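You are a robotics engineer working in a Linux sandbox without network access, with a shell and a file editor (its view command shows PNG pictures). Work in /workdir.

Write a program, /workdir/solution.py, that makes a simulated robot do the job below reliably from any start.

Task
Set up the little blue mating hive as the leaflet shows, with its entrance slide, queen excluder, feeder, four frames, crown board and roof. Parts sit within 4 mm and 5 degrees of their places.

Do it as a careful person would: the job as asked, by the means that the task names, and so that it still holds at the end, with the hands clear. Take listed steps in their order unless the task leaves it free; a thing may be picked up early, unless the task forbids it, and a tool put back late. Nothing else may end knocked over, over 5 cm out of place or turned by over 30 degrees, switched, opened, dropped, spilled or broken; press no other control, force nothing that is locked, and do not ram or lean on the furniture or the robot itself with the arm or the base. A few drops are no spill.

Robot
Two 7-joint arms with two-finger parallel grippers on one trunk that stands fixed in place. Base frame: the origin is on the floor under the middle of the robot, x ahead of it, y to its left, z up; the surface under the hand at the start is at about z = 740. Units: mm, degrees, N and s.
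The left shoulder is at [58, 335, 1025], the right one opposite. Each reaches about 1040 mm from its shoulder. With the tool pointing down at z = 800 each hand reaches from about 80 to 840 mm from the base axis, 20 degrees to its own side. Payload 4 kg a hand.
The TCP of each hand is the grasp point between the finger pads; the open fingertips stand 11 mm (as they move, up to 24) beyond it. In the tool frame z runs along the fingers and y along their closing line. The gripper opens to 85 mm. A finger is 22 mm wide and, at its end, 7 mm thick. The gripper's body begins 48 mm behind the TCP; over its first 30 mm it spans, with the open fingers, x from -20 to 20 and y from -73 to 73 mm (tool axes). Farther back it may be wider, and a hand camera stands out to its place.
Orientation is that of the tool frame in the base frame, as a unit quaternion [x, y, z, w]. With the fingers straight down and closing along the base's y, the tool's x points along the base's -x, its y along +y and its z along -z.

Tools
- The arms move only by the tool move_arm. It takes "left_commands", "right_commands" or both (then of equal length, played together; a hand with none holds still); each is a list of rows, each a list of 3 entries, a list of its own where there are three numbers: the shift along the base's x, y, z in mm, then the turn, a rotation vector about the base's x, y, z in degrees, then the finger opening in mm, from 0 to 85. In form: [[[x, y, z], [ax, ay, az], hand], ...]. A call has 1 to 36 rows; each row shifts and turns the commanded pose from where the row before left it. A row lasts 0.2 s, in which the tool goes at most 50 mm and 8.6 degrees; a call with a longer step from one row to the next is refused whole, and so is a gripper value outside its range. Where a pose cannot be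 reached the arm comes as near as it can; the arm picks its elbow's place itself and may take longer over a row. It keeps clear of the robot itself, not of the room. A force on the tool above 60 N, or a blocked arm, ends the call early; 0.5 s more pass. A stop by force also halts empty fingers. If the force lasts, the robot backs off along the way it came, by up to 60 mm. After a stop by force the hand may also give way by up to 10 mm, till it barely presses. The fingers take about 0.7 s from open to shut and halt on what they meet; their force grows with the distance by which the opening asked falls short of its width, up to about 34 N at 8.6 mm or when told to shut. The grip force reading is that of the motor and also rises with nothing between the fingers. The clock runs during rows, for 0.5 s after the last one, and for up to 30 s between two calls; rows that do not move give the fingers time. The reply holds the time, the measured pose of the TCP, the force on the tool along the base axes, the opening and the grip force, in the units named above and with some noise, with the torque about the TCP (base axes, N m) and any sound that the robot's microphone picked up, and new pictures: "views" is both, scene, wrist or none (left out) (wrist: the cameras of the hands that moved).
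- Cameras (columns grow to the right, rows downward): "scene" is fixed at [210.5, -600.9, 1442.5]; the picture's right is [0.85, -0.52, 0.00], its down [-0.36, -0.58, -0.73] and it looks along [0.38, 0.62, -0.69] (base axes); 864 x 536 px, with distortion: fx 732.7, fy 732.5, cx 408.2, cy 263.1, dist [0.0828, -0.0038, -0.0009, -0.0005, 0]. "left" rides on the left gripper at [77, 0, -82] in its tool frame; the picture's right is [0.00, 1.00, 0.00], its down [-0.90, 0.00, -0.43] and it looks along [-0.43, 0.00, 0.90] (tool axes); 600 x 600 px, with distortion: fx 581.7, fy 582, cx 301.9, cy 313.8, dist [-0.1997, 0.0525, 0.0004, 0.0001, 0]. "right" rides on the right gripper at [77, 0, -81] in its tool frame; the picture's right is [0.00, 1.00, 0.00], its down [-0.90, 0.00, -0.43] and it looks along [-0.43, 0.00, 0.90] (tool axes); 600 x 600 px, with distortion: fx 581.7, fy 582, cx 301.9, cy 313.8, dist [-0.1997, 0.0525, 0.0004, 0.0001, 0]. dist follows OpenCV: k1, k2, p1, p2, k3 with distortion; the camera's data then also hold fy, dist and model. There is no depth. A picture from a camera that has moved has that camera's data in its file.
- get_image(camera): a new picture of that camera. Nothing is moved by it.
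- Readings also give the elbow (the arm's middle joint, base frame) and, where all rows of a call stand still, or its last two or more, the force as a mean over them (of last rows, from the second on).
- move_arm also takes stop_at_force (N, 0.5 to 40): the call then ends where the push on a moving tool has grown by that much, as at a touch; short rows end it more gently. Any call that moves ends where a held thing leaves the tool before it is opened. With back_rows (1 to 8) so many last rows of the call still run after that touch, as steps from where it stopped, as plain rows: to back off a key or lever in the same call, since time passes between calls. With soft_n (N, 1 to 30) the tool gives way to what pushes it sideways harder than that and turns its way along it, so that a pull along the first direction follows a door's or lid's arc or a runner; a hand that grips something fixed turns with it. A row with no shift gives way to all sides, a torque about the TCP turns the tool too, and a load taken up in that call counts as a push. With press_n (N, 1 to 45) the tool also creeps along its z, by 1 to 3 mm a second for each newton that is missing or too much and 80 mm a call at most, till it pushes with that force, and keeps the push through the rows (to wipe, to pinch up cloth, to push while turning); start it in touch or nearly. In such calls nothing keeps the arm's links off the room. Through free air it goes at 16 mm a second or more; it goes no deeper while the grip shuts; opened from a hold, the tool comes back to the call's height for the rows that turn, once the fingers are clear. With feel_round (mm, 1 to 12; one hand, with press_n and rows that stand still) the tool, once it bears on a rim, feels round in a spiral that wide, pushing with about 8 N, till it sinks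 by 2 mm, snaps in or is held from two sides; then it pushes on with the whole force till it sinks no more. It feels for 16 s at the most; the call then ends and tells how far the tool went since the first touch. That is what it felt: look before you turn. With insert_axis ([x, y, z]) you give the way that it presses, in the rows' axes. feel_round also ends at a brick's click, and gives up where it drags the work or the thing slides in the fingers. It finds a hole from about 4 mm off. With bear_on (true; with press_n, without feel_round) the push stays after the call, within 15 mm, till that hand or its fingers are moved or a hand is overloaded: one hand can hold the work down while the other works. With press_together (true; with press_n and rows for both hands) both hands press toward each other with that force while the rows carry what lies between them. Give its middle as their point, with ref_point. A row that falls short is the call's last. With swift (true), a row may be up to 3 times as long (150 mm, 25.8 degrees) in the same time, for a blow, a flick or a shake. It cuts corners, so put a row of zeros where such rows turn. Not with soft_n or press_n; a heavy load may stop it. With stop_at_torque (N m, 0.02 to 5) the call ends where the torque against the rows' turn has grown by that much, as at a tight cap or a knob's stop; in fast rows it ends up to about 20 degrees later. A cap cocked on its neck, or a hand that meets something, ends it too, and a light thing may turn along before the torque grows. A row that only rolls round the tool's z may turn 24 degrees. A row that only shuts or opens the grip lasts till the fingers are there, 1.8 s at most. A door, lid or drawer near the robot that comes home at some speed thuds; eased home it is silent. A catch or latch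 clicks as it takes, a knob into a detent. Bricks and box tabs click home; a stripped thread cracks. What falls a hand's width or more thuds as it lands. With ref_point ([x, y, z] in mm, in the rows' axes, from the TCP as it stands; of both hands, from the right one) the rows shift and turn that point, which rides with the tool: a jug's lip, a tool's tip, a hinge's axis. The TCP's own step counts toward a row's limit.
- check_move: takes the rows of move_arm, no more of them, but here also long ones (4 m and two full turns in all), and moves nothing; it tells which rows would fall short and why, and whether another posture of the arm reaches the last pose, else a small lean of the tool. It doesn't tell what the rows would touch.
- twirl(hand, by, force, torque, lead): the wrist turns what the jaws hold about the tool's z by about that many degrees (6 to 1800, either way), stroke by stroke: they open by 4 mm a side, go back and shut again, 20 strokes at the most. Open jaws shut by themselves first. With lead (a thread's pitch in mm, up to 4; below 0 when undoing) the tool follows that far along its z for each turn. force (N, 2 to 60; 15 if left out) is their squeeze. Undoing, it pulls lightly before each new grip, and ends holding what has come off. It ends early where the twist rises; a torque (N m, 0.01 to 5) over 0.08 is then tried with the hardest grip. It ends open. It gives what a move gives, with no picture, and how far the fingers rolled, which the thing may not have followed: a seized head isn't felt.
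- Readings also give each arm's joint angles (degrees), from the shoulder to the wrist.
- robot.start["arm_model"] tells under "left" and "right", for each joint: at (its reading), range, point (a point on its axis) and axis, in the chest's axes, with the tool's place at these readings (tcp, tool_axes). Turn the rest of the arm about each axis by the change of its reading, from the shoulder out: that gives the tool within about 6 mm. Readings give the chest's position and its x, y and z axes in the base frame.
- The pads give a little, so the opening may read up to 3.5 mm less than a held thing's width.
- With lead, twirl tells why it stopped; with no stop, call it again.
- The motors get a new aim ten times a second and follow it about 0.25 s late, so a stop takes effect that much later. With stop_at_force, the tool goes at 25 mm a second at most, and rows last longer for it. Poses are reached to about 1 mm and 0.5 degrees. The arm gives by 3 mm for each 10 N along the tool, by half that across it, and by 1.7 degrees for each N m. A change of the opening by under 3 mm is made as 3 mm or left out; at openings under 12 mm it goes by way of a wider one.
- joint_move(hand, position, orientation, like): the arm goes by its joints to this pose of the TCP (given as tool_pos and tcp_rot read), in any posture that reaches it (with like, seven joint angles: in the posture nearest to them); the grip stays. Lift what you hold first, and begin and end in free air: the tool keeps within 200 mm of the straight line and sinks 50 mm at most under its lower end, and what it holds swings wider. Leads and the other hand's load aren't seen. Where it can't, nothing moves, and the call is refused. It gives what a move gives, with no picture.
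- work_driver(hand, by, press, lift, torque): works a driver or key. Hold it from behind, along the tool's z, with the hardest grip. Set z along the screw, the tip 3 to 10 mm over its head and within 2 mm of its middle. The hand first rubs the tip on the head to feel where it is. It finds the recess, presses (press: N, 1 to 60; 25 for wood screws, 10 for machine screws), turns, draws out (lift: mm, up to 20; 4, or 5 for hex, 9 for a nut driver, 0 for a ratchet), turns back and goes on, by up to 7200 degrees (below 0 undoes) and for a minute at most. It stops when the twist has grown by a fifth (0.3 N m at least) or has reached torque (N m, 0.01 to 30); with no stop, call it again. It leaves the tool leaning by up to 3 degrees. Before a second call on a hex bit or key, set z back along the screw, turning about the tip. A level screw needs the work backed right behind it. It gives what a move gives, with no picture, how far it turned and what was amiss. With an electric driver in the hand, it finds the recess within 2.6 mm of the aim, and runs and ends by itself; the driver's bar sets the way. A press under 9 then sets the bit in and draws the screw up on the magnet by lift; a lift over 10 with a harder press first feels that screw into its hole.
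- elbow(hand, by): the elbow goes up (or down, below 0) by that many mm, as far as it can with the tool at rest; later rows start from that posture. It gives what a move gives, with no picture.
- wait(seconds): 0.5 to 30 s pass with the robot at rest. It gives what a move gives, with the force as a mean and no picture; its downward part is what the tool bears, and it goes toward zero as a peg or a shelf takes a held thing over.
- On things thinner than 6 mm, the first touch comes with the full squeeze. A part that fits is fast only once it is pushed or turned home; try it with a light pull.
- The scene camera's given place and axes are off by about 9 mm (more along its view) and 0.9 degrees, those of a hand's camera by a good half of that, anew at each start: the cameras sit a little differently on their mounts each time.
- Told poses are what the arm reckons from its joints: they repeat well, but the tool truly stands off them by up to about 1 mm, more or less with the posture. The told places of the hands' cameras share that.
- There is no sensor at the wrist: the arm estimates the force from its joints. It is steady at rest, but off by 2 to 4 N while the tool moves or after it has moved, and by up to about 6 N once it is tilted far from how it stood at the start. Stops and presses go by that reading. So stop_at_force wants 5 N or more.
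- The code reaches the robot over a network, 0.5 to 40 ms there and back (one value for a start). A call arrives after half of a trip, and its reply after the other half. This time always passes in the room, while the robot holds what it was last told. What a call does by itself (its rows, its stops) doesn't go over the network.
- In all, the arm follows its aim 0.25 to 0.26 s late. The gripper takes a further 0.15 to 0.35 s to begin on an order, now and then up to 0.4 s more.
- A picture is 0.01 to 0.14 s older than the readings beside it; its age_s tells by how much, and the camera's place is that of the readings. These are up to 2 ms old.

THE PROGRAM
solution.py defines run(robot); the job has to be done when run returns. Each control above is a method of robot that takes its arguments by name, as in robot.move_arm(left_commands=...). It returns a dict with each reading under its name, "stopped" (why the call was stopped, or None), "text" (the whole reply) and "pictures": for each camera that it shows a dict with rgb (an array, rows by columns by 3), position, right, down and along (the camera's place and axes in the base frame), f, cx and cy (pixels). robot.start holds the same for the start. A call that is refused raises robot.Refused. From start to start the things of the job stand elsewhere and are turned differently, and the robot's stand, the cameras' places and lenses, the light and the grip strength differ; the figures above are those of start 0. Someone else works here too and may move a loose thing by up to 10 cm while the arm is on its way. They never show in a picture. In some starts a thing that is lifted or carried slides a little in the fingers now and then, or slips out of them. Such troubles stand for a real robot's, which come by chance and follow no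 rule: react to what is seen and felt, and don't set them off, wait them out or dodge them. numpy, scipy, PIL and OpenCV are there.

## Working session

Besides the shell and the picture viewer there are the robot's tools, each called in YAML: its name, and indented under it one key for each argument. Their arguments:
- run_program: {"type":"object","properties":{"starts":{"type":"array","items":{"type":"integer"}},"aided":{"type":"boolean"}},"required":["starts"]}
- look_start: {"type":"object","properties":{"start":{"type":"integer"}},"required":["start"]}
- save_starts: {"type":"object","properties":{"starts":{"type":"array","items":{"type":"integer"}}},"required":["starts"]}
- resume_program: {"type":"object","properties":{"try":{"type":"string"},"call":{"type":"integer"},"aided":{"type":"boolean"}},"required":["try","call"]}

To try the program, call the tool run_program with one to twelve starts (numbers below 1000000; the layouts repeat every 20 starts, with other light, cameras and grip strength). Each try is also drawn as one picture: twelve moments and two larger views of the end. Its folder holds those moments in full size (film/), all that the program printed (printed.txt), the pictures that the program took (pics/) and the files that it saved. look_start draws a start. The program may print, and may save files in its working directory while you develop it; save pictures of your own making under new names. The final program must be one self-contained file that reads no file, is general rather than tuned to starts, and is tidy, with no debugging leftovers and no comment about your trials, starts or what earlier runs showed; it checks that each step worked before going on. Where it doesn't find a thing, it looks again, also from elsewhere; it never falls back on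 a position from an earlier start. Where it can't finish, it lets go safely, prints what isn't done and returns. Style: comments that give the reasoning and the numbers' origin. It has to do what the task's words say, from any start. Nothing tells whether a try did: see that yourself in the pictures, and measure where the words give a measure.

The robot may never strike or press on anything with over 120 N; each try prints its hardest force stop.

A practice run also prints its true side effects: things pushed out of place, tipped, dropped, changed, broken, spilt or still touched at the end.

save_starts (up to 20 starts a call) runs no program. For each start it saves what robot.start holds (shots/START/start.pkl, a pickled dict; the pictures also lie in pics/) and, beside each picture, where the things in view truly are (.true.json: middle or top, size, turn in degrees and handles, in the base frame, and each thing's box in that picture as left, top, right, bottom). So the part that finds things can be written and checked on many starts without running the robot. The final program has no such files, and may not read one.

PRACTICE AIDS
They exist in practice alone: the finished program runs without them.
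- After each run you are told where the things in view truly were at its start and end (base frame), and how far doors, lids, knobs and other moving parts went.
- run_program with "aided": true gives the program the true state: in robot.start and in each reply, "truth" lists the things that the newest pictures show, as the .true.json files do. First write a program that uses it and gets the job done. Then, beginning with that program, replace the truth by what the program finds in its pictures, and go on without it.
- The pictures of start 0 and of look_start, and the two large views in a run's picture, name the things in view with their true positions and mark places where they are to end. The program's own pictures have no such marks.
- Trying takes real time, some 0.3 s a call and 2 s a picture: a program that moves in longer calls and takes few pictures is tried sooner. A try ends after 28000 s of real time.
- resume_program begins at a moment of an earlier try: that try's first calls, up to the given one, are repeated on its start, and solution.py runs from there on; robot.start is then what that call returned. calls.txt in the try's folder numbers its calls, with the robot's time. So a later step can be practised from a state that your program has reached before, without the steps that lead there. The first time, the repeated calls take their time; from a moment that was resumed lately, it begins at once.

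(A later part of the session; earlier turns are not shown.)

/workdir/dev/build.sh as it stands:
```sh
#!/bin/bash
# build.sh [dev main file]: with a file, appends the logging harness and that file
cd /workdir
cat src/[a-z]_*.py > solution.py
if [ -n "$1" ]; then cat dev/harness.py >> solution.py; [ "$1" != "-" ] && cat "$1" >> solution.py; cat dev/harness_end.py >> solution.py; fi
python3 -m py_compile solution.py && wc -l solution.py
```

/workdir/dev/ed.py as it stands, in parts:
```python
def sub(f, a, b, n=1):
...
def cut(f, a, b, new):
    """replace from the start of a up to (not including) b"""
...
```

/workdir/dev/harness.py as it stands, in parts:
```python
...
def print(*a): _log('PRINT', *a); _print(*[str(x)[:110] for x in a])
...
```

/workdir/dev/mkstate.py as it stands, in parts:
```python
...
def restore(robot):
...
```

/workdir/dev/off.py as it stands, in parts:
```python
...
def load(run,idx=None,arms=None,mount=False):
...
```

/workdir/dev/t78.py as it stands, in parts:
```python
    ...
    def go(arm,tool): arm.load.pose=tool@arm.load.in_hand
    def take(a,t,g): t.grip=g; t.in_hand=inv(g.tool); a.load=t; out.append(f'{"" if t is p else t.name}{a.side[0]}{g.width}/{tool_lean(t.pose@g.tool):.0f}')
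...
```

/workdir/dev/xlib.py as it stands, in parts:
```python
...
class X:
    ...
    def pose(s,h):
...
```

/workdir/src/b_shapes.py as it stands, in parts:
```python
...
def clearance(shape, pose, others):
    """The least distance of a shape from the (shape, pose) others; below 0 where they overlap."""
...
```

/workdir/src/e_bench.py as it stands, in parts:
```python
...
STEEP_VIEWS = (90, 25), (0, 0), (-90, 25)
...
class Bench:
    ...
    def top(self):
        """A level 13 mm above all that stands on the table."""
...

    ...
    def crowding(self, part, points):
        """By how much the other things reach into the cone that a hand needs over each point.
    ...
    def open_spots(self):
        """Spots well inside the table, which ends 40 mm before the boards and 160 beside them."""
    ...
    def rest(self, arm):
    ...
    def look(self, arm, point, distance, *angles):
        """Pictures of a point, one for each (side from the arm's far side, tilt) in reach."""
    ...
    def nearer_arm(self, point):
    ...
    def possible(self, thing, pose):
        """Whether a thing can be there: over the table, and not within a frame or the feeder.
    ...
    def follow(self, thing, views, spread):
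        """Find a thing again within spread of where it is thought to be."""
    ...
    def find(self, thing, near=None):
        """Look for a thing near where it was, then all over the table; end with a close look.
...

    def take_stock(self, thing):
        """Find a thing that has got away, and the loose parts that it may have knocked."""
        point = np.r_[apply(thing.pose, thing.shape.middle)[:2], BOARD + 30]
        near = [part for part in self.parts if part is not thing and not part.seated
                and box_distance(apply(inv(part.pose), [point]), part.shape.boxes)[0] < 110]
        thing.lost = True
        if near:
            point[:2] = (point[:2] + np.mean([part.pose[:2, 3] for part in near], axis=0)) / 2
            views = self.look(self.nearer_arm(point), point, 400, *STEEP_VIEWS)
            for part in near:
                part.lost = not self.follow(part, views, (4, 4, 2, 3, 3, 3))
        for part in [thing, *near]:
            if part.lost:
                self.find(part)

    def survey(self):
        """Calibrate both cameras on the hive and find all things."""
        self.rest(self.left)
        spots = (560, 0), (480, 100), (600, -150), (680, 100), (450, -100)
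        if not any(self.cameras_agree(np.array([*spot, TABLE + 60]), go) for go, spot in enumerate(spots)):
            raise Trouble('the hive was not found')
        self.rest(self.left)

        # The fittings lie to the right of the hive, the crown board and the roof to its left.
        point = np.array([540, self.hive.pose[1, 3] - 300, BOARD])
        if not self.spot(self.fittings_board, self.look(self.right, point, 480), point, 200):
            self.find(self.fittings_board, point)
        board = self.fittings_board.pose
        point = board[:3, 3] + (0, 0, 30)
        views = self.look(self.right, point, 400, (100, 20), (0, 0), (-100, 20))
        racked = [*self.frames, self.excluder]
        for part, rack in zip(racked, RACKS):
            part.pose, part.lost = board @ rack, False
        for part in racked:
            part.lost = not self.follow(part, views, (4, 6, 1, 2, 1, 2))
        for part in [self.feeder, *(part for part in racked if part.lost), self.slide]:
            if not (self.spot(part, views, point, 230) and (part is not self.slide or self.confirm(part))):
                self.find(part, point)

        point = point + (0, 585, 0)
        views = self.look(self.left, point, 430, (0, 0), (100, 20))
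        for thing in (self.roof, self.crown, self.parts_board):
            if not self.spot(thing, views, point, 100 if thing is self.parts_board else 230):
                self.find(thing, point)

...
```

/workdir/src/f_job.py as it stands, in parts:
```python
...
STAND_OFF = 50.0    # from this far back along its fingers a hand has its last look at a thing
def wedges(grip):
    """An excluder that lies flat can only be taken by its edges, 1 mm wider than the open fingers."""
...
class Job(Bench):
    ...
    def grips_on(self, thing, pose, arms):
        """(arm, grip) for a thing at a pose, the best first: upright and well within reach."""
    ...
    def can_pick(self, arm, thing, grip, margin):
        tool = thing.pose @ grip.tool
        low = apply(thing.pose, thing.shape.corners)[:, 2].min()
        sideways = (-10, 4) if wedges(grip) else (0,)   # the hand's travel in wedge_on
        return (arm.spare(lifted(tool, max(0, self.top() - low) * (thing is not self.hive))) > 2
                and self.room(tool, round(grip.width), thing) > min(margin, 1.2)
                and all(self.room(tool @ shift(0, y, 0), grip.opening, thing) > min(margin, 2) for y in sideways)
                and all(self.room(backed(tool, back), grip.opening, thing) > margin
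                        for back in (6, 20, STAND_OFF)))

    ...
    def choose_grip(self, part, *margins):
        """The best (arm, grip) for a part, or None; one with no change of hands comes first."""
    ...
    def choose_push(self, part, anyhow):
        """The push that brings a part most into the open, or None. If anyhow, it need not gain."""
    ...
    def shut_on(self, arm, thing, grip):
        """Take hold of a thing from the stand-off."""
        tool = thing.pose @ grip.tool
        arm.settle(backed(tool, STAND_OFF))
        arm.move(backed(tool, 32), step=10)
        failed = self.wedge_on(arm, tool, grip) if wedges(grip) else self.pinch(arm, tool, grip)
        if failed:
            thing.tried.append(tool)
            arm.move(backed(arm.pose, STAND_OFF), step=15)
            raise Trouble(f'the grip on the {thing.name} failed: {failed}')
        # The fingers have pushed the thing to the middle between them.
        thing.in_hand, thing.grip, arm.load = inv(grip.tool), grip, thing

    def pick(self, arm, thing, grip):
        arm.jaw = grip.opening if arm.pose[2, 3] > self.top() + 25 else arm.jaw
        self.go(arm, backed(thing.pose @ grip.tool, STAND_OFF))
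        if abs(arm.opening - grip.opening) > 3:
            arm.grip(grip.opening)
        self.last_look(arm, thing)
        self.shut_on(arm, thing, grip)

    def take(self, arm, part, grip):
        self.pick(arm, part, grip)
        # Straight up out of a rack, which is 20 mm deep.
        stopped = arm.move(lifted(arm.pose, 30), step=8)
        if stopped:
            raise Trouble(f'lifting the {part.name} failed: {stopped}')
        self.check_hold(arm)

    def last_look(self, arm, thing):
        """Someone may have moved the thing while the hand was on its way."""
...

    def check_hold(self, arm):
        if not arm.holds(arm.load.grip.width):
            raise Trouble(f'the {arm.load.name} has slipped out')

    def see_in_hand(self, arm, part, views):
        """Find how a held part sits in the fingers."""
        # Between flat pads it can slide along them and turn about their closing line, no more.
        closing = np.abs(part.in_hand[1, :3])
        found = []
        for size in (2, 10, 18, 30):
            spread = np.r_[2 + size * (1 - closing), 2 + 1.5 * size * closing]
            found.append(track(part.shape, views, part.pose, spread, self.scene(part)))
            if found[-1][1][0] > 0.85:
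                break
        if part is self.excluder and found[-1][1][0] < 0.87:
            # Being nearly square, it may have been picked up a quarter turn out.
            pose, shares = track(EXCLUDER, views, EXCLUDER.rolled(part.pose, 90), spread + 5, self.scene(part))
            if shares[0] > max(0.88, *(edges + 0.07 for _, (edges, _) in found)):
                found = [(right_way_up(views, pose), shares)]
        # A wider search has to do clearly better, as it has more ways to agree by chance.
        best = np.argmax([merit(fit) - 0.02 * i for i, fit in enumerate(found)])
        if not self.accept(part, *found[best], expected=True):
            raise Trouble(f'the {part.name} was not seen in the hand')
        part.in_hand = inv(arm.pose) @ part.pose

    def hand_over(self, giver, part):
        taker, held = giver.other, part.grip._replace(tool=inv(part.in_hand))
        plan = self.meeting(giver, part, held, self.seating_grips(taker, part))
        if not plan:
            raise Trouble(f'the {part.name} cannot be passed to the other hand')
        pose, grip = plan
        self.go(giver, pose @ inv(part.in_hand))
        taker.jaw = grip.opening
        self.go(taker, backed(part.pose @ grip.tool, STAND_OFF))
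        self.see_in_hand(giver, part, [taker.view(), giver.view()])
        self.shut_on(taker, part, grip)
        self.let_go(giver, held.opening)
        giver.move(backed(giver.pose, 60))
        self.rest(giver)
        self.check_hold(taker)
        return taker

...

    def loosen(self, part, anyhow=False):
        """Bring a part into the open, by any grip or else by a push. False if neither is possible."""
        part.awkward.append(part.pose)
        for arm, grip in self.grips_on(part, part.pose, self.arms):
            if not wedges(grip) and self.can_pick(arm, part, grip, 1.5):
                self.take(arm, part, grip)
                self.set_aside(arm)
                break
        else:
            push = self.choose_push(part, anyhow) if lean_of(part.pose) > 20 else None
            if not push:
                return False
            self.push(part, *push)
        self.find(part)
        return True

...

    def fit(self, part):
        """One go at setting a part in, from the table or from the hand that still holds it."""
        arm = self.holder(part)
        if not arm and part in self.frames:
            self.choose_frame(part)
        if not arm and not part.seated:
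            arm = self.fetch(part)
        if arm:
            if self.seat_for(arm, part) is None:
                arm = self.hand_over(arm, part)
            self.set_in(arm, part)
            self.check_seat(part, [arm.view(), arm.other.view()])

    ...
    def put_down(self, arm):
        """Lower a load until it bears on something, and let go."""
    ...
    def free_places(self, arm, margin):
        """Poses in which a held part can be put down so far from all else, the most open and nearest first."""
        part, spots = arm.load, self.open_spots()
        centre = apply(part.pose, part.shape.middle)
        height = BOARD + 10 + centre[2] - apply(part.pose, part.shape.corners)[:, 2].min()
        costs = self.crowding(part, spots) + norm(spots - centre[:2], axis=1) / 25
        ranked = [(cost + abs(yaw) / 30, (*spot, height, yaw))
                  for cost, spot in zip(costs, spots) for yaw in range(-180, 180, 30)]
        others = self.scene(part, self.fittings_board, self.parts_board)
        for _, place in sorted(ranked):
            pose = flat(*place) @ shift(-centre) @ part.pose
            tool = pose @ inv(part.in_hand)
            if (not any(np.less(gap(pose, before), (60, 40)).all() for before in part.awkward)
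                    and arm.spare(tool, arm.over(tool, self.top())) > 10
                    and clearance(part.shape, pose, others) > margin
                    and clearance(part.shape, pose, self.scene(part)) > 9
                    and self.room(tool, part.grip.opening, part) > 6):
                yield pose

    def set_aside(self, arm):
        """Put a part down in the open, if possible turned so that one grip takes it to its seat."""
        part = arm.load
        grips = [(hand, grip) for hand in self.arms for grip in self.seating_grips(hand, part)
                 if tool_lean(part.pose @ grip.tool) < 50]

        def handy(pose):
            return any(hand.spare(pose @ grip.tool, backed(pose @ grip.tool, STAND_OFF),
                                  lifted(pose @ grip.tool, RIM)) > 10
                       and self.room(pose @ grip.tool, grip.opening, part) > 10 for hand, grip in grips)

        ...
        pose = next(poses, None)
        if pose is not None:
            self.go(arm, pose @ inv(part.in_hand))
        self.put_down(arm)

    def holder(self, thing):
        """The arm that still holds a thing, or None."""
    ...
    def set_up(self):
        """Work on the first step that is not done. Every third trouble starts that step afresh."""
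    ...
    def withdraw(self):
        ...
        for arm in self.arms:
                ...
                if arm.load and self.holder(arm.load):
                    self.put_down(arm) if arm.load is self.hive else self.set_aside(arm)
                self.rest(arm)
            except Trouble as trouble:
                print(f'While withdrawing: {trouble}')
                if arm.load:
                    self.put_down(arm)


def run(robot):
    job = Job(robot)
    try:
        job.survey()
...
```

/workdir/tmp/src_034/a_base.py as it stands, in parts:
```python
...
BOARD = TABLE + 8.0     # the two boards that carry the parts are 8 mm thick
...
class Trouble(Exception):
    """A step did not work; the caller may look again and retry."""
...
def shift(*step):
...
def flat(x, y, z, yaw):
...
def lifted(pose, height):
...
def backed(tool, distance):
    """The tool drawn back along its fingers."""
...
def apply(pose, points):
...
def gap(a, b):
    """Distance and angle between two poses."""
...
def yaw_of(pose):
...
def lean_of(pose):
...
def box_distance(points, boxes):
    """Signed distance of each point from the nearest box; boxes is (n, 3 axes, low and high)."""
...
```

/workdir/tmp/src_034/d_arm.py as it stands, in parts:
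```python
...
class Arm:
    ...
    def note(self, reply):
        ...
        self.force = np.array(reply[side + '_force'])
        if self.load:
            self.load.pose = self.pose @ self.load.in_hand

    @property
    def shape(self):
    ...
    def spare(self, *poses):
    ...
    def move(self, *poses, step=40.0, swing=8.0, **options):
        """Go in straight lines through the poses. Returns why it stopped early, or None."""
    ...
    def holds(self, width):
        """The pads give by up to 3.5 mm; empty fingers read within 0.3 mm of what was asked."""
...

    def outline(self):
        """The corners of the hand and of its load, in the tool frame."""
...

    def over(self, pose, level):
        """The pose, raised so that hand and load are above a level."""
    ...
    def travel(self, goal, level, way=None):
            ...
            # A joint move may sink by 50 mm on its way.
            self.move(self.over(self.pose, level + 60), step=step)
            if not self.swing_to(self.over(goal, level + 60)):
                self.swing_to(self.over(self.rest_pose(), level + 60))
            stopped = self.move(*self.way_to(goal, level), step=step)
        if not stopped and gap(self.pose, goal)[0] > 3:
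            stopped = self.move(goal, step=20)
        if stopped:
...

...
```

View /workdir/tmp/a.png

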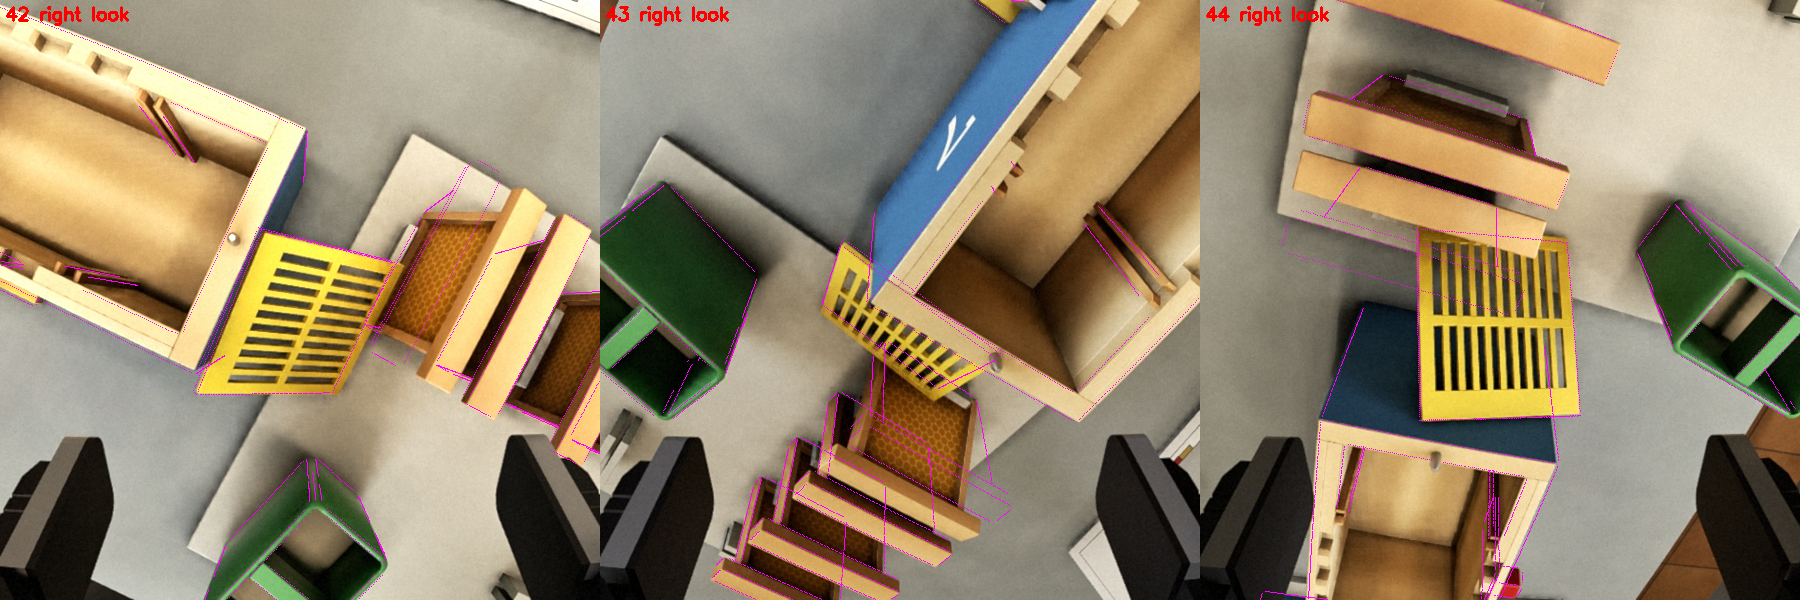

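```bash
cd /workdir/dev; cat t75.py; PYTHONPATH=. python3 - <<'EOF'
from ed import *
sub(J,"""        return (arm.spare(lifted(tool, max(0, self.top() - low) * (thing is not self.hive))) > 2
""","""        return (arm.spare(arm.over(backed(tool, STAND_OFF), self.top()),
                          lifted(tool, max(0, self.top() - low) * (thing is not self.hive))) > 2
""")
sub(J,"""            thing.tried.append(tool)
            arm.move(backed(arm.pose, STAND_OFF), step=15)""","""            arm.move(backed(arm.pose, STAND_OFF), step=15)""")
cut(J,"    def pick(self, arm, thing, grip):","    def take(self",'''    def pick(self, arm, thing, grip):
        """Go to a thing and take hold of it. If any step fails, the grip stays noted as tried."""
        thing.tried.append(thing.pose @ grip.tool)
        arm.jaw = grip.opening if arm.pose[2, 3] > self.top() + 25 else arm.jaw
        self.go(arm, backed(thing.pose @ grip.tool, STAND_OFF))
        if abs(arm.opening - grip.opening) > 3:
            arm.grip(grip.opening)
        self.last_look(arm, thing)
        self.shut_on(arm, thing, grip)
        thing.tried.pop()

''')
sub(J,"""            self.go(arm, pose @ inv(part.in_hand))
        self.put_down(arm)""","""            self.go(arm, lifted(pose, 20) @ inv(part.in_hand))     # it may have slid down in the fingers
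        self.put_down(arm)""")
cut(J,"    def loosen(self, part, anyhow=False):","    def fit(self, part):",'''    def lift_away(self, part, margin):
        """Bring a part into the open by any grip. False if there is none."""
        for arm, grip in self.grips_on(part, part.pose, self.arms):
            if not wedges(grip) and self.can_pick(arm, part, grip, margin):
                part.awkward.append(part.pose)
                self.take(arm, part, grip)
                self.set_aside(arm)
                self.find(part)
                return True
        return False

    def push_away(self, part, anyhow=False):
        """Push a fallen part toward the open. False if no push is possible."""
        push = self.choose_push(part, anyhow) if lean_of(part.pose) > 20 else None
        if push:
            part.awkward.append(part.pose)
            self.push(part, *push)
            self.take_stock(part)
        return bool(push)

    def make_room(self, part, distance):
        """Move one of the loose parts within a distance of a part away. False if none can be."""
        gaps = {other: clearance(other.shape, other.pose, [(part.shape, part.pose)])
                for other in self.parts if other is not part and not other.seated}
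        for other in sorted(gaps, key=lambda other: (len(other.awkward), gaps[other])):
            if gaps[other] < distance and (
                    self.lift_away(other, 1.5) or self.lift_away(other, -2) or self.push_away(other)):
                self.take_stock(part)
                return True
        return False

    def fetch(self, part):
        """Pick a part up and return the arm; None if something had to be moved first."""
        choice = self.choose_grip(part, 4, 1.5)
        # If two moves have not freed it, it is likely caught on what it touches.
        if not choice and (self.lift_away(part, 1.5) or (len(part.awkward) > 1 and self.make_room(part, 8))
                           or self.push_away(part)):
            return None
        # As a last resort the fingers may graze something: they give, and a touch stops them.
        choice = choice or self.choose_grip(part, -2)
        if choice:
            self.take(choice[0], part, choice[1])
            return choice[0]
        if self.lift_away(part, -2) or self.make_room(part, 40) or self.push_away(part, anyhow=True):
            return None
        raise Trouble(f'no grip was found for the {part.name}')

''')
sub(D,"""            self.move(self.over(self.pose, level + 60), step=step)
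            if not self.swing_to""","""            self.move(self.over(self.pose, level + 60), step=step)
            if not self.swing_to""")
sub(D,"""        if not stopped and gap(self.pose, goal)[0] > 3:
""","""        if self.load:
            self.check_hold()
        if not stopped and gap(self.pose, goal)[0] > 3:
""")
sub(D,'''    def outline(self):''','''    def check_hold(self):
        if not self.holds(self.load.grip.width):
            raise Trouble(f'the {self.load.name} has slipped out')

    def outline(self):''')
cut(J,"    def check_hold(self, arm):","    def see_in_hand","")
sub(J,"self.check_hold(arm)","arm.check_hold()",99)
sub(J,"self.check_hold(taker)","taker.check_hold()",99)
EOF
grep -n "check_hold\|loosen" ../src/*.py harness.py t78.py t31.py; cat t78.py
```

```text
"""t75.py RUN view name : what would be done next (no robot)"""
from off import *
run,n=sys.argv[1],int(sys.argv[2]); j=job_at(run,n)
p=[t for t in j.parts if not t.seated][0]; p.lost=False
if len(sys.argv)>3: p.pose=job_at(run,int(sys.argv[3])).things[j.things.index(p)].pose
def go(arm,tool): arm.load.pose=tool@arm.load.in_hand
def take(a,t,g): t.grip=g; t.in_hand=inv(g.tool); a.load=t; print('  take',t.name,a.side,'w',g.width,g.tool[:3,3],g.tool[:3,2],'lean %.0f'%tool_lean(t.pose@g.tool))
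def put(a): t=a.load; a.load=None; t.pose=lifted(t.pose,-10); print('  put',t.name,pr(t.pose))
def push(t,a,s,e): t.tried.append(s); t.pose=shift(*(e-s)[:2,3],0)@t.pose; print('  push',t.name,a.side,s[:3,3],e[:3,3])
j.go,j.take,j.put_down,j.push,j.find=go,take,put,push,lambda t:None
print(run,p.name,pr(p.pose))
for k in range(6):
    t=time.time()
    try: a=j.fetch(p)
    except Trouble as e: print('  ',e); break
    print(f'  {time.time()-t:.0f}s')
    if a: print('  DONE', 'direct' if j.seat_for(a,p) is not None else 'handover'); break
../src/d_arm.py:128:    def check_hold(self):
../src/d_arm.py:171:            self.check_hold()
../src/f_job.py:289:        arm.check_hold()
../src/f_job.py:357:        taker.check_hold()
../src/f_job.py:373:        arm.check_hold()
../src/f_job.py:431:                arm.check_hold()
../src/f_job.py:572:        arm.check_hold()
"""t78.py partindex seed0 seed1 : planner on random resting poses"""
from off import *
def case(k,seed):
    rng=np.random.default_rng(seed*17+k); s=int(rng.integers(20)); j=job_truth(s); j.hive.pose=j.work_place()
    for q in j.parts[:k]: q.pose=q.seats(j.hive.pose)[0]; q.seated=True
    if j.crown.seated: j.hive.shape=COVERED_HIVE
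    p=j.parts[k]; a=apply(p.pose,p.shape.middle)[:2]; b=p.seats(j.hive.pose)[0][:2,3]; sides=p.shape.stable_sides()
    hs=np.array([apply(p.shape.resting(d,0),p.shape.skin.mean(0))[2] for d in sides]); w=1/(hs+8)**2
    while True:
        d=sides[rng.choice(len(sides),p=w/w.sum())] if k<7 else -Z
        c=a+(b-a)*rng.random()+rng.normal(size=2)*45; yaw=rng.uniform(0,360) if k<7 else yaw_of(p.pose)+rng.normal()*15
        for level in (TABLE,BOARD):
            r=turn(Z,yaw)@p.shape.resting(d,level); pose=shift(*(c-apply(r,p.shape.middle)[:2]),0)@r
            if clearance(p.shape,lifted(pose,0.3),j.scene(p))>0 and c[0]>j.table_edge()+30 and c[0]<j.fittings_board.pose[0,3]+130 and (
                level==TABLE)==all(box_distance(apply(inv(t.pose),[[*c,744]]),t.shape.boxes)[0]>0 for t in (j.fittings_board,j.parts_board)):
                p.pose=pose; return j,p,s,d
def play(j,p,verbose=False):
    out=[]
    def go(arm,tool): arm.load.pose=tool@arm.load.in_hand
    def take(a,t,g): t.grip=g; t.in_hand=inv(g.tool); a.load=t; out.append(f'{"" if t is p else t.name}{a.side[0]}{g.width}/{tool_lean(t.pose@g.tool):.0f}')
    def put(a):
        t=a.load; a.load=None; low=apply(t.pose,t.shape.corners)[:,2].min(); t.pose=lifted(t.pose,BOARD-low)
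        if clearance(t.shape,lifted(t.pose,-7.7),j.scene(t))>0 and all(box_distance(apply(inv(b.pose),[[*apply(t.pose,t.shape.middle)[:2],744]]),b.shape.boxes)[0]>0 for b in (j.fittings_board,j.parts_board)): t.pose=lifted(t.pose,-8)
        out.append('put'+(pr(t.pose) if verbose else ''))
    def push(t,a,s,e): t.tried.append(s); t.pose=shift(*(e-s)[:2,3],0)@t.pose; out.append(f'push{"" if t is p else t.name}{(e-s)[:2,3].round()}')
    j.go,j.take,j.put_down,j.push,j.find=go,take,put,push,lambda t:None
    for n in range(8):
        try: a=j.fetch(p)
        except Trouble as e: return 'FAIL',out
        if a: return ('direct' if j.seat_for(a,p) is not None else 'handover'),out
    return 'LOOP',out
if __name__=='__main__':
  for k in map(int,sys.argv[1].split(',')):
    for seed in range(int(sys.argv[2]),int(sys.argv[3])):
        j,p,s,d=case(k,seed); t=time.time(); head=f'{k} {seed} L{s} down{d.round(1)} hive{apply(inv(j.hive.pose)@p.pose,p.shape.middle).round()} board{apply(inv(j.fittings_board.pose)@p.pose,p.shape.middle)[:2].round()}'
        r,out=play(j,p,len(sys.argv)>4); print(r,head,' '.join(out),f'{time.time()-t:.0f}s',flush=True)
```

```bash
cd /workdir/dev; PYTHONPATH=. python3 - <<'EOF'
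from ed import *
cut(J,"        part, spots = arm.load, self.open_spots()","        costs = self.crowding(part, spots) + norm",'''        part, spots = arm.load, self.open_spots()
        # A part that leans only a little is stood upright, so that it does not topple.
        held = flat(*part.pose[:3, 3], yaw_of(part.pose)) if lean_of(part.pose) < 35 else part.pose
        centre = apply(held, part.shape.middle)
        height = BOARD + 10 + centre[2] - apply(held, part.shape.corners)[:, 2].min()
''')
sub(J,"pose = flat(*place) @ shift(-centre) @ part.pose","pose = flat(*place) @ shift(-centre) @ held")
sub(J,"""                    self.put_down(arm) if arm.load is self.hive else self.set_aside(arm)
                self.rest(arm)
            except Trouble as trouble:
                print(f'While withdrawing: {trouble}')
                if arm.load:
                    self.put_down(arm)
""","""                    self.put_down(arm) if arm.load is self.hive else self.set_aside(arm)
            except Trouble as trouble:
                print(f'While putting down: {trouble}')
                if self.holder(arm.load):
                    self.put_down(arm)
            arm.load = None
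            try:
                self.rest(arm)
            except Trouble as trouble:
                print(f'While withdrawing: {trouble}')
""")
EOF
sed -i 's/j.go,j.take,j.put_down,j.push,j.find=go,take,put,push,lambda t:None/j.go,j.take,j.put_down,j.push,j.find=go,take,put,push,lambda t:None; j.take_stock=j.find/; s/lifted(t.pose,-10)/lifted(t.pose,-30)/' t75.py t78.py; grep -n "find\|put_down" t31.py | head; (timeout 500 python3 t75.py 035_start115 51 & timeout 500 python3 t75.py 035_start123 76; wait)
```

```text
16:        j.go=go; j.put_down=lambda arm: None; j.set_aside(a); a.load=None; p.pose=lifted(p.pose,-10)
035_start115 frame (504.5 -74.5 777.3 yaw 88.8 lean 80.8)
  take frame left w 16 [  0.   14.1 105.2] [ 0.   0.3 -0.9] lean 61
  0s
  DONE direct
035_start123 queen excluder (522.0 -163.2 762.4 yaw 71.2 lean 49.0)
  push queen excluder right [ 606.9 -127.8  781.8] [ 582.9 -127.8  781.8]
  18s
  take queen excluder right w 3 [  0.   37.9 102.2] [ 0.  -0.3 -0.9] lean 60
  5s
  DONE handover
```

```bash
cd /workdir/dev; cat mkstate.py; echo ----; cut -c1-200 m_excl2.py; echo ----; cat m_drop.py; sed -n '132,136p' ../runs/035_start123/calls.txt
```

```text
import pickle,sys,base64
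print("STATE = pickle.loads(__import__('base64').b64decode(%r))" % base64.b64encode(open(sys.argv[1],'rb').read()))
print('''
def restore(robot):
    for k, v in {'arm_model': {'left': {'at': [14.3, 35.42, -26.7, 63.31, 15.18, 84.46, 141.88], 'range': [[-175.0, 175.0], [-126.0, 126.0], [-175.0, 175.0], [2.0, 145.0], [-175.0, 175.0], [-117.0, 117.0], [-175.0, 175.0]], 'point': [[60.0, 330.0, -128.4], [61.3, 335.2, 0.0], [181.1, 311.3, 171.4], [295.5, 276.2, 344.5], [455.2, 143.3, 326.1], [538.0, 78.1, 315.9], [537.9, 78.0, 148.4]], 'axis': [[0.0, 0.0, -1.0], [0.247, 0.969, 0.0], [0.5616, -0.1432, 0.8149], [0.5755, 0.7752, -0.2604], [0.7834, -0.614, -0.0965], [0.6169, 0.7871, 0.0002], [0.0001, 0.0001, -1.0]], 'slides': [False, False, False, False, False, False, False], 'tcp': [538.0, 78.0, 6.4], 'tool_axes': [[-1.0, -0.0005, -0.0001], [-0.0005, 1.0, 0.0001], [0.0001, 0.0001, -1.0]]}, 'right': {'at': [26.12, 26.36, 58.85, 88.5, -22.9, 77.98, -145.08], 'range': [[-175.0, 175.0], [-126.0, 126.0], [-175.0, 175.0], [2.0, 145.0], [-175.0, 175.0], [-117.0, 117.0], [-175.0, 175.0]], 'point': [[60.0, -330.0, -128.4], [62.4, -334.8, 0.0], [149.1, -299.4, 188.5], [235.9, -253.2, 374.6], [406.2, -364.6, 329.2], [491.4, -423.7, 307.3], [491.8, -423.6, 139.9]], 'axis': [[0.0, 0.0, 1.0], [-0.4402, 0.8979, 0.0], [-0.3987, -0.1955, -0.896], [0.4608, 0.802, -0.38], [-0.8031, 0.559, 0.2062], [0.5714, 0.8206, 0.0007], [-0.0021, 0.0006, 1.0]], 'slides': [False, False, False, False, False, False, False], 'tcp': [492.1, -423.7, -2.2], 'tool_axes': [[-1.0, -0.0012, -0.0021], [-0.0012, 1.0, -0.0006], [0.0021, -0.0006, -1.0]]}}, 'chest position': [0.1, 0.0, 1024.7]}.items(): robot.start.setdefault(k, v)
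    if 'left_tool_pos' not in robot.start: robot.start.update({k: v for k, v in robot.wait(seconds=0.5).items() if k not in robot.start})
    job = Job(robot)
    for t, p in zip(job.things, STATE['poses']): t.pose, t.lost = p, False
    for a, m, w in zip(job.arms, STATE['mounts'], STATE['whites']): a.mount_error, a.whites = m, w
    return job
''')
----
STATE = pickle.loads(__import__('base64').b64decode(b'gASV8QwAAAAAAAB9lCiMBXBvc2VzlF2UKIwWbnVtcHkuX2NvcmUubXVsdGlhcnJheZSMDF9yZWNvbnN0cnVjdJSTlIwFbnVtcHmUjAduZGFycmF5lJOUSwCFlEMBYpSHlFKUKEsBSwRLBIaUaA

def restore(robot):
    for k, v in {'arm_model': {'left': {'at': [14.3, 35.42, -26.7, 63.31, 15.18, 84.46, 141.88], 'range': [[-175.0, 175.0], [-126.0, 126.0], [-175.0, 175.0], [2.0, 145.0], [-175.0, 175.0], [-117.0, 11
    if 'left_tool_pos' not in robot.start: robot.start.update({k: v for k, v in robot.wait(seconds=0.5).items() if k not in robot.start})
    job = Job(robot)
    for t, p in zip(job.things, STATE['poses']): t.pose, t.lost = p, False
    for a, m, w in zip(job.arms, STATE['mounts'], STATE['whites']): a.mount_error, a.whites = m, w
    return job

def _run(robot):
    job = restore(robot); arm = job.right
    def say(w): print(w, arm.pose[:3,3], 'F', arm.force, 'open', arm.opening)
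    b = job.fittings_board.pose
    for part, way in ((job.excluder, (0, 45, 0)), (job.slide, (-60, 10, 0)), (job.slide, (-10, -20, 0))):
        c = apply(part.pose, part.shape.skin.mean(0)); hand = hand_shape(0)
        cands = []
        for h in range(0, 360, 30):
            tool = tool_pose(c, -Z, turn(Z, h)[:3, 0])
            up = next(u for u in range(0, 200) if clearance(hand, lifted(tool, u), [(part.shape, part.pose)]) > 0 and u > 20)
            tool = lifted(tool, up)
            cands.append((min(job.room(tool, 0, part), 10) + min(arm.spare(tool), 30) / 10, tool))
        tool = max(cands, key=lambda c: c[0])[1]
        arm.grip(0); job.go(arm, backed(tool, 50))
        print(arm.feel_to(backed(tool, -4), step=5)); say('touch')
        before = apply(part.pose, part.shape.middle); p0 = part.pose
        print(arm.move(shift(way) @ arm.pose, step=5, press_n=6)); say('dragged')
        arm.move(backed(arm.pose, 50), step=12)
        part.pose = shift(way) @ part.pose
        job.find(part)
        print(part.name, 'asked', way, 'moved', apply(part.pose, part.shape.middle) - before, rotation_vector(part.pose @ inv(p0)))
----

DROPS = {'all': 3, 'entrance slide': (0.3, 1, 20, 420), 'queen excluder': (0.5, 1, 60, 520), 'feeder': (0.35, 1, 30, 380), 'frame': (0.3, 2, 40, 500), 'crown board': (0.5, 1, 30, 450), 'roof': (0.5, 1, 30, 480)}
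132 279.8 s move_arm
133 285.2 s move_arm
134 286.5 s move_arm
135 292.0 s move_arm
136 292.1 s get_image
```

```bash
cd /workdir/dev; grep "take_stock" ../runs/035_start123/log.txt | head -6 | cut -c1-150; cat > mkresume.py <<'EOF'
"""mkresume.py RUN view : writes m_resume.py, which goes on from that view until the part at hand is seated"""
import pickle,sys,subprocess
run,n=sys.argv[1],int(sys.argv[2]); L=lambda i: pickle.load(open(f'/workdir/runs/{run}/v{i:03d}.pkl','rb'))
d=L(n); arms={}
for i in range(n,-1,-1):
    e=L(i); arms.setdefault(e['side'],e)
    if len(arms)==2: break
pickle.dump(dict(poses=d['things'],seated=d['seated'],mounts=[arms[s]['mount'] for s in ('left','right')],whites=[arms[s]['whites'] for s in ('left','right')]),open('/tmp/state.pkl','wb'))
s=subprocess.check_output([sys.executable,'mkstate.py','/tmp/state.pkl']).decode()
open('m_resume.py','w').write(s+'''
def _run(robot):
    job = restore(robot)
    for t, s in zip(job.things, STATE['seated']): t.seated = s
    part = next(p for p in job.parts if not p.seated); fit = job.fit
    def only(p):
        if p is not part: raise SystemExit('part is seated')
        fit(p)
    job.fit = only
    job.take_stock(part)
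    job.set_up()
''')
EOF
python3 mkresume.py 035_start123 37; grep -n "v37" ../runs/035_start123/log.txt | cut -c1-40; sed -n 148,150p ../runs/035_start123/calls.txt; cd ..; dev/build.sh dev/m_resume.py
```

```text
[203 471s]     no  feeder (448.4 -225.5 776.2 y66.2 l7.2) 0.36/0.37 moved [ 17.3 -11.    0.7] [-4.9 -3.8 -6.5] v48 take_stock
[203 471s]     no  frame (560.8 -168.3 749.6 y-93.9 l8.4) 0.57/0.89 moved [-0.6 -0.9  2.2] [0.6 8.3 0.1] v48 take_stock
[203 471s]     OK  frame (558.4 -218.5 747.4 y-94.1 l0.3) 0.85/0.94 moved [-0.3  0.3  0.1] [ 0.2  0.1 -0. ] v48 take_stock
[245 585s]     OK  queen excluder (522.0 -163.2 762.4 y71.2 l49.0) 0.97/0.97 moved [ 0.1 -0.3  0. ] [ 0.1 -0.2 -0.1] v69 take_stock
[245 585s]     OK  frame (562.4 -168.5 749.2 y-94.0 l18.7) 0.92/0.98 moved [-0.3  0.   0.1] [-0.1  0.4 -0.1] v69 take_stock
[245 585s]     OK  frame (558.2 -218.3 747.5 y-94.1 l0.5) 0.97/0.84 moved [-0.2 -0.2  0.1] [-0.1  0.2  0. ] v69 take_stock
52:[149 355s]     OK  queen excluder (49
148 355.3 s move_arm
149 355.4 s get_image
150 367.3 s move_arm
2239 solution.py
```

resume_program:
  try: "035_start123"
  call: 149

```text
start 123: the program ran to its end; ended at 907 s after 216 calls; force stops 0; side effects: none; picture: runs/036_start123/film.png
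truly, at the start (base frame, mm): mating hive middle [526.0, 26.0, 801.0], turned 162.0 degrees; entrance slide middle [446.0, -264.0, 752.0], turned 32.0 degrees; queen excluder middle [546.0, -380.0, 796.0], turned -94.0 degrees; fondant feeder middle [396.0, -172.0, 796.0], turned 73.0 degrees; foundation frame middle [561.0, -169.0, 792.0], turned -94.0 degrees; foundation frame middle [557.0, -219.0, 792.0], turned -94.0 degrees; foundation frame middle [554.0, -269.0, 792.0], turned -94.0 degrees; foundation frame middle [551.0, -319.0, 792.0], turned -94.0 degrees; crown board middle [412.0, 330.0, 759.0], turned -83.0 degrees; hive roof middle [568.0, 348.0, 781.0], turned -83.0 degrees; mating hive fittings board middle [489.0, -269.0, 758.0], turned -94.0 degrees; mating hive parts board middle [496.0, 340.0, 744.0], turned -83.0 degrees
truly, at the end (base frame, mm): mating hive middle [519.0, 15.0, 801.0], turned -90.0 degrees; entrance slide middle [461.0, 60.0, 787.0], turned -90.0 degrees; queen excluder middle [531.0, -24.0, 800.0], turned -90.0 degrees; fondant feeder middle [425.0, -233.0, 796.0], turned 70.0 degrees; foundation frame middle [560.0, -183.0, 792.0], turned -94.0 degrees; foundation frame middle [558.0, -219.0, 792.0], turned -94.0 degrees; foundation frame middle [554.0, -269.0, 792.0], turned -94.0 degrees; foundation frame middle [551.0, -319.0, 792.0], turned -94.0 degrees; crown board middle [412.0, 330.0, 759.0], turned -83.0 degrees; hive roof middle [568.0, 348.0, 781.0], turned -83.0 degrees; mating hive fittings board middle [489.0, -269.0, 758.0], turned -94.0 degrees; mating hive leaflet middle [835.0, -33.0, 873.0], turned -81.0 degrees; mating hive parts board middle [496.0, 340.0, 744.0], turned -83.0 degrees
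Trying again: the feeder has slipped out
Trying again: the queen excluder has slipped out
DEV part is seated
```

```bash
cd /workdir/runs; grep -v " no  \|find queen\|swing_to\|find$\|spot$\|see_hive" 036_start123/log.txt | sed 's/moved \[.*\] v/v/; s/the force on the tool.*as far along as//' | cut -c1-150 | head -80; grep -n "near = \[part for" -A2 ../src/e_bench.py; sed -n 46,50p 035_start123/log.txt | cut -c1-160
```

```text
[6 369s]     OK  feeder (397.0 -171.6 748.4 y72.5 l0.2) 0.91/0.74 v2 take_stock
[6 369s]     OK  frame (558.0 -218.4 747.3 y-94.1 l0.3) 0.82/0.96 v2 take_stock
[20 405s]     OK  queen excluder (497.8 -93.8 826.2 y72.3 l131.5) 0.92/0.92 v8 confirm
[20 405s] find frame
[32 437s]     OK  frame (561.8 -168.7 749.0 y-94.0 l18.5) 0.90/0.97 v14 confirm
[32 437s] choose_grip None 4.6cpu
[32 437s] choose_push None 0.6cpu
[32 437s] choose_grip None 2.2cpu
[34 455s]     OK  feeder (396.7 -171.9 748.2 y72.5 l0.2) 0.95/0.64 v15 last_look
[42 463s] shut_on feeder opening 10.1 F[ 1.3 -0.8  1.5] 0.0cpu
[44 466s] PRINT Trying again: the feeder has slipped out
[51 477s]     OK  frame (561.9 -168.7 748.8 y-93.9 l18.6) 0.96/1.00 v18 take_stock
[51 477s]     OK  frame (557.8 -218.6 746.9 y-94.1 l0.3) 0.89/0.94 v18 take_stock
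[63 513s]     OK  queen excluder (519.5 -163.1 761.8 y72.1 l48.6) 0.96/0.98 v24 confirm
[63 513s] find feeder
[75 542s]     OK  feeder (425.8 -233.1 748.6 y69.9 l0.3) 0.97/0.74 v30 confirm
[75 542s] check_seat queen excluder SEATED=False [(array([-137.6,   10.3,    9.8]), array([-17.5,  45.3,  -7.4]))] 8.6cpu
[81 556s]     OK  queen excluder (519.7 -163.4 762.0 y72.2 l48.5) 0.97/0.96 v33 take_stock
[81 556s]     OK  frame (562.4 -169.4 748.8 y-94.0 l18.3) 0.92/0.99 v33 take_stock
[81 556s]     OK  frame (558.1 -218.5 747.4 y-94.0 l0.5) 0.95/0.90 v33 take_stock
[81 556s]     OK  frame (554.7 -269.5 746.8 y-94.1 l0.3) 0.95/0.97 v33 take_stock
[81 556s] find feeder
[95 586s]     OK  feeder (425.9 -233.1 748.5 y69.9 l0.2) 0.97/0.73 v39 confirm
[95 586s] check_seat feeder SEATED=False [(array([-176.3,  104.1,   -3.5]), array([ -0.2,  -0. , -20.3]))] 0.8cpu
[95 586s] choose_grip None 4.5cpu
[95 586s] choose_push right [ 604.8 -128.3  781.9] -> [ 580.8 -128.3  781.9] 12.7cpu
[99 609s]     OK  queen excluder (519.3 -163.2 762.7 y72.5 l48.9) 0.88/0.96 v40 last_look
[112 633s]     OK  feeder (425.5 -232.9 748.8 y69.9 l0.1) 0.92/0.69 v43 take_stock
[112 633s]     OK  frame (561.8 -169.3 749.0 y-93.9 l18.2) 0.96/0.99 v43 take_stock
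[112 633s]     OK  frame (557.8 -218.7 747.2 y-94.0 l0.2) 0.89/0.97 v43 take_stock
[124 666s]     OK  queen excluder (513.1 -163.4 760.3 y74.7 l48.0) 0.96/0.96 v49 confirm
[124 666s] choose_grip None 4.4cpu
[124 666s] choose_push None 13.8cpu
[124 666s] meeting None 0.0cpu
[124 666s] meeting None 0.0cpu
[124 666s] meeting None 0.0cpu
[124 666s] meeting None 0.0cpu
[124 666s] meeting None 0.0cpu
[124 666s] meeting None 0.0cpu
[124 666s] meeting (374.6 -5.0 769.6 y-175.9 l16.7) grip[638] w3 at [  0.  -23.6 101.3] z[0.0, 0.64, -0.77] 0.4cpu
[124 666s] choose_grip queen excluder right grip[720] w3 at [  0.   40.6 109.7] z[0.0, -0.34, -0.94] lean 58 6.0cpu
[127 698s]     OK  queen excluder (513.0 -164.5 761.4 y74.8 l48.4) 0.89/0.80 v50 last_look
[135 706s] shut_on queen excluder opening 2.7 F[-1.9  1.4 -1.2] 0.0cpu
[136 707s] meeting (374.6 -5.0 769.6 y-175.9 l16.7) grip[638] w3 at [  0.  -23.6 101.3] z[0.0, 0.64, -0.77] 0.4cpu
[137 712s] STOP right stopped in row 11 (right hand): the held thing left the tool; the commanded pose is now the measured one [-0.9 -0.4 -0.3] ['go',
[137 712s] TEXT heard: thud
[137 712s] PRINT Trying again: the queen excluder has slipped out
[144 726s]     OK  frame (562.3 -169.5 748.9 y-93.9 l18.1) 0.97/1.00 v53 take_stock
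[156 785s]     OK  queen excluder (395.1 -138.5 756.1 y-3.7 l98.3) 0.93/0.89 v59 confirm
[156 785s] check_seat queen excluder SEATED=False [] 35.5cpu
[156 785s] meeting (391.0 166.2 821.2 y-95.1 l48.0) grip[14] w3 at [ 0.   0.  90.6] z[0.0, 0.0, -1.0] 0.4cpu
[156 785s] choose_grip queen excluder left grip[748] w86 at [-12.2   0.   48. ] z[1.0, 0.0, 0.0] lean 9 2.1cpu
[161 802s]     OK  queen excluder (395.0 -137.8 755.9 y-3.5 l98.5) 0.94/0.98 v60 last_look
[178 838s] shut_on queen excluder opening 86.1 F[ 0.1  0.9 -1.5] 0.1cpu
[179 839s] meeting (391.0 166.2 821.2 y-95.1 l48.0) grip[14] w3 at [ 0.   0.  90.6] z[0.0, 0.0, -1.0] 0.4cpu
[184 856s]     OK  queen excluder (391.8 165.3 825.2 y-95.6 l47.3) 0.91/0.84 v62 inhand
[192 866s] shut_on queen excluder opening 3.1 F[-1.3 -1.5  2.1] 0.0cpu
[192 866s] let_go queen excluder over seat 73.2 F [-0.5  0.  -2.4]
[202 892s]     OK  queen excluder (530.3 -27.1 862.7 y-89.9 l0.1) 0.91/0.90 v64 inhand
[211 904s] let_go queen excluder over seat -1.0 F [-0.5 -1.   4.5]
[216 907s]     OK  queen excluder (529.1 -23.6 752.6 y-89.4 l0.3) 0.92/0.62 v66 check_seat
[216 907s] check_seat queen excluder SEATED=True [(array([-1.3, -1. ,  0.6]), array([0.1, 0.2, 0. ]))] 1.8cpu
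[216 907s] PRINT DEV part is seated
304:        near = [part for part in self.parts if part is not thing and not part.seated
305-                and box_distance(apply(inv(part.pose), [point]), part.shape.boxes)[0] < 110]
306-        thing.lost = True
[133 285s] STOP right stopped in row 25 (right hand): the held thing left the tool; the commanded pose is now the measured one [-0.2 -0.7  1.4] ['go', 'travel',
[133 285s] PRINT Trying again: the right arm was stopped: stopped in row 25 (right hand): the held thing left the tool; the commanded pose is now the measured o
[134 286s] find queen excluder
[140 300s]     no  queen excluder (526.9 -66.4 892.9 y-87.7 l14.0) 0.44/0.04 moved [24.  -2.  18.9] [  6.9 -12.4   2.5] v34 find
[140 300s]     OK  queen excluder (498.1 -93.5 827.2 y72.4 l131.6) 0.89/0.95 moved [ 50.8 -30.4 -47.2] [  9.5 133.   22. ] v34 spot
```

```bash
cd /workdir/dev; PYTHONPATH=. python3 - <<'EOF'
from ed import *
cut(E,"    def take_stock(self, thing):","    def survey(self):",'''    def take_stock(self, thing):
        """Find a thing that has got away, and the loose parts that it may have knocked: first those
        near where it was, then those near where it is found."""
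        thing.lost, checked = True, [thing]
        for _ in range(2):
            point = np.r_[apply(thing.pose, thing.shape.middle)[:2], BOARD + 30]
            near = [part for part in self.parts if part not in checked and not part.seated
                    and box_distance(apply(inv(part.pose), [point]), part.shape.boxes)[0] < 110]
            checked += near
            if near:
                point[:2] = (point[:2] + np.mean([part.pose[:2, 3] for part in near], axis=0)) / 2
                views = self.look(self.nearer_arm(point), point, 400, *STEEP_VIEWS)
                for part in near:
                    part.lost = not self.follow(part, views, (4, 4, 2, 3, 3, 3))
            for part in checked:
                if part.lost:
                    self.find(part)

''')
EOF
cd ..; dev/build.sh dev/m_drop.py
```

```text
2223 solution.py
```

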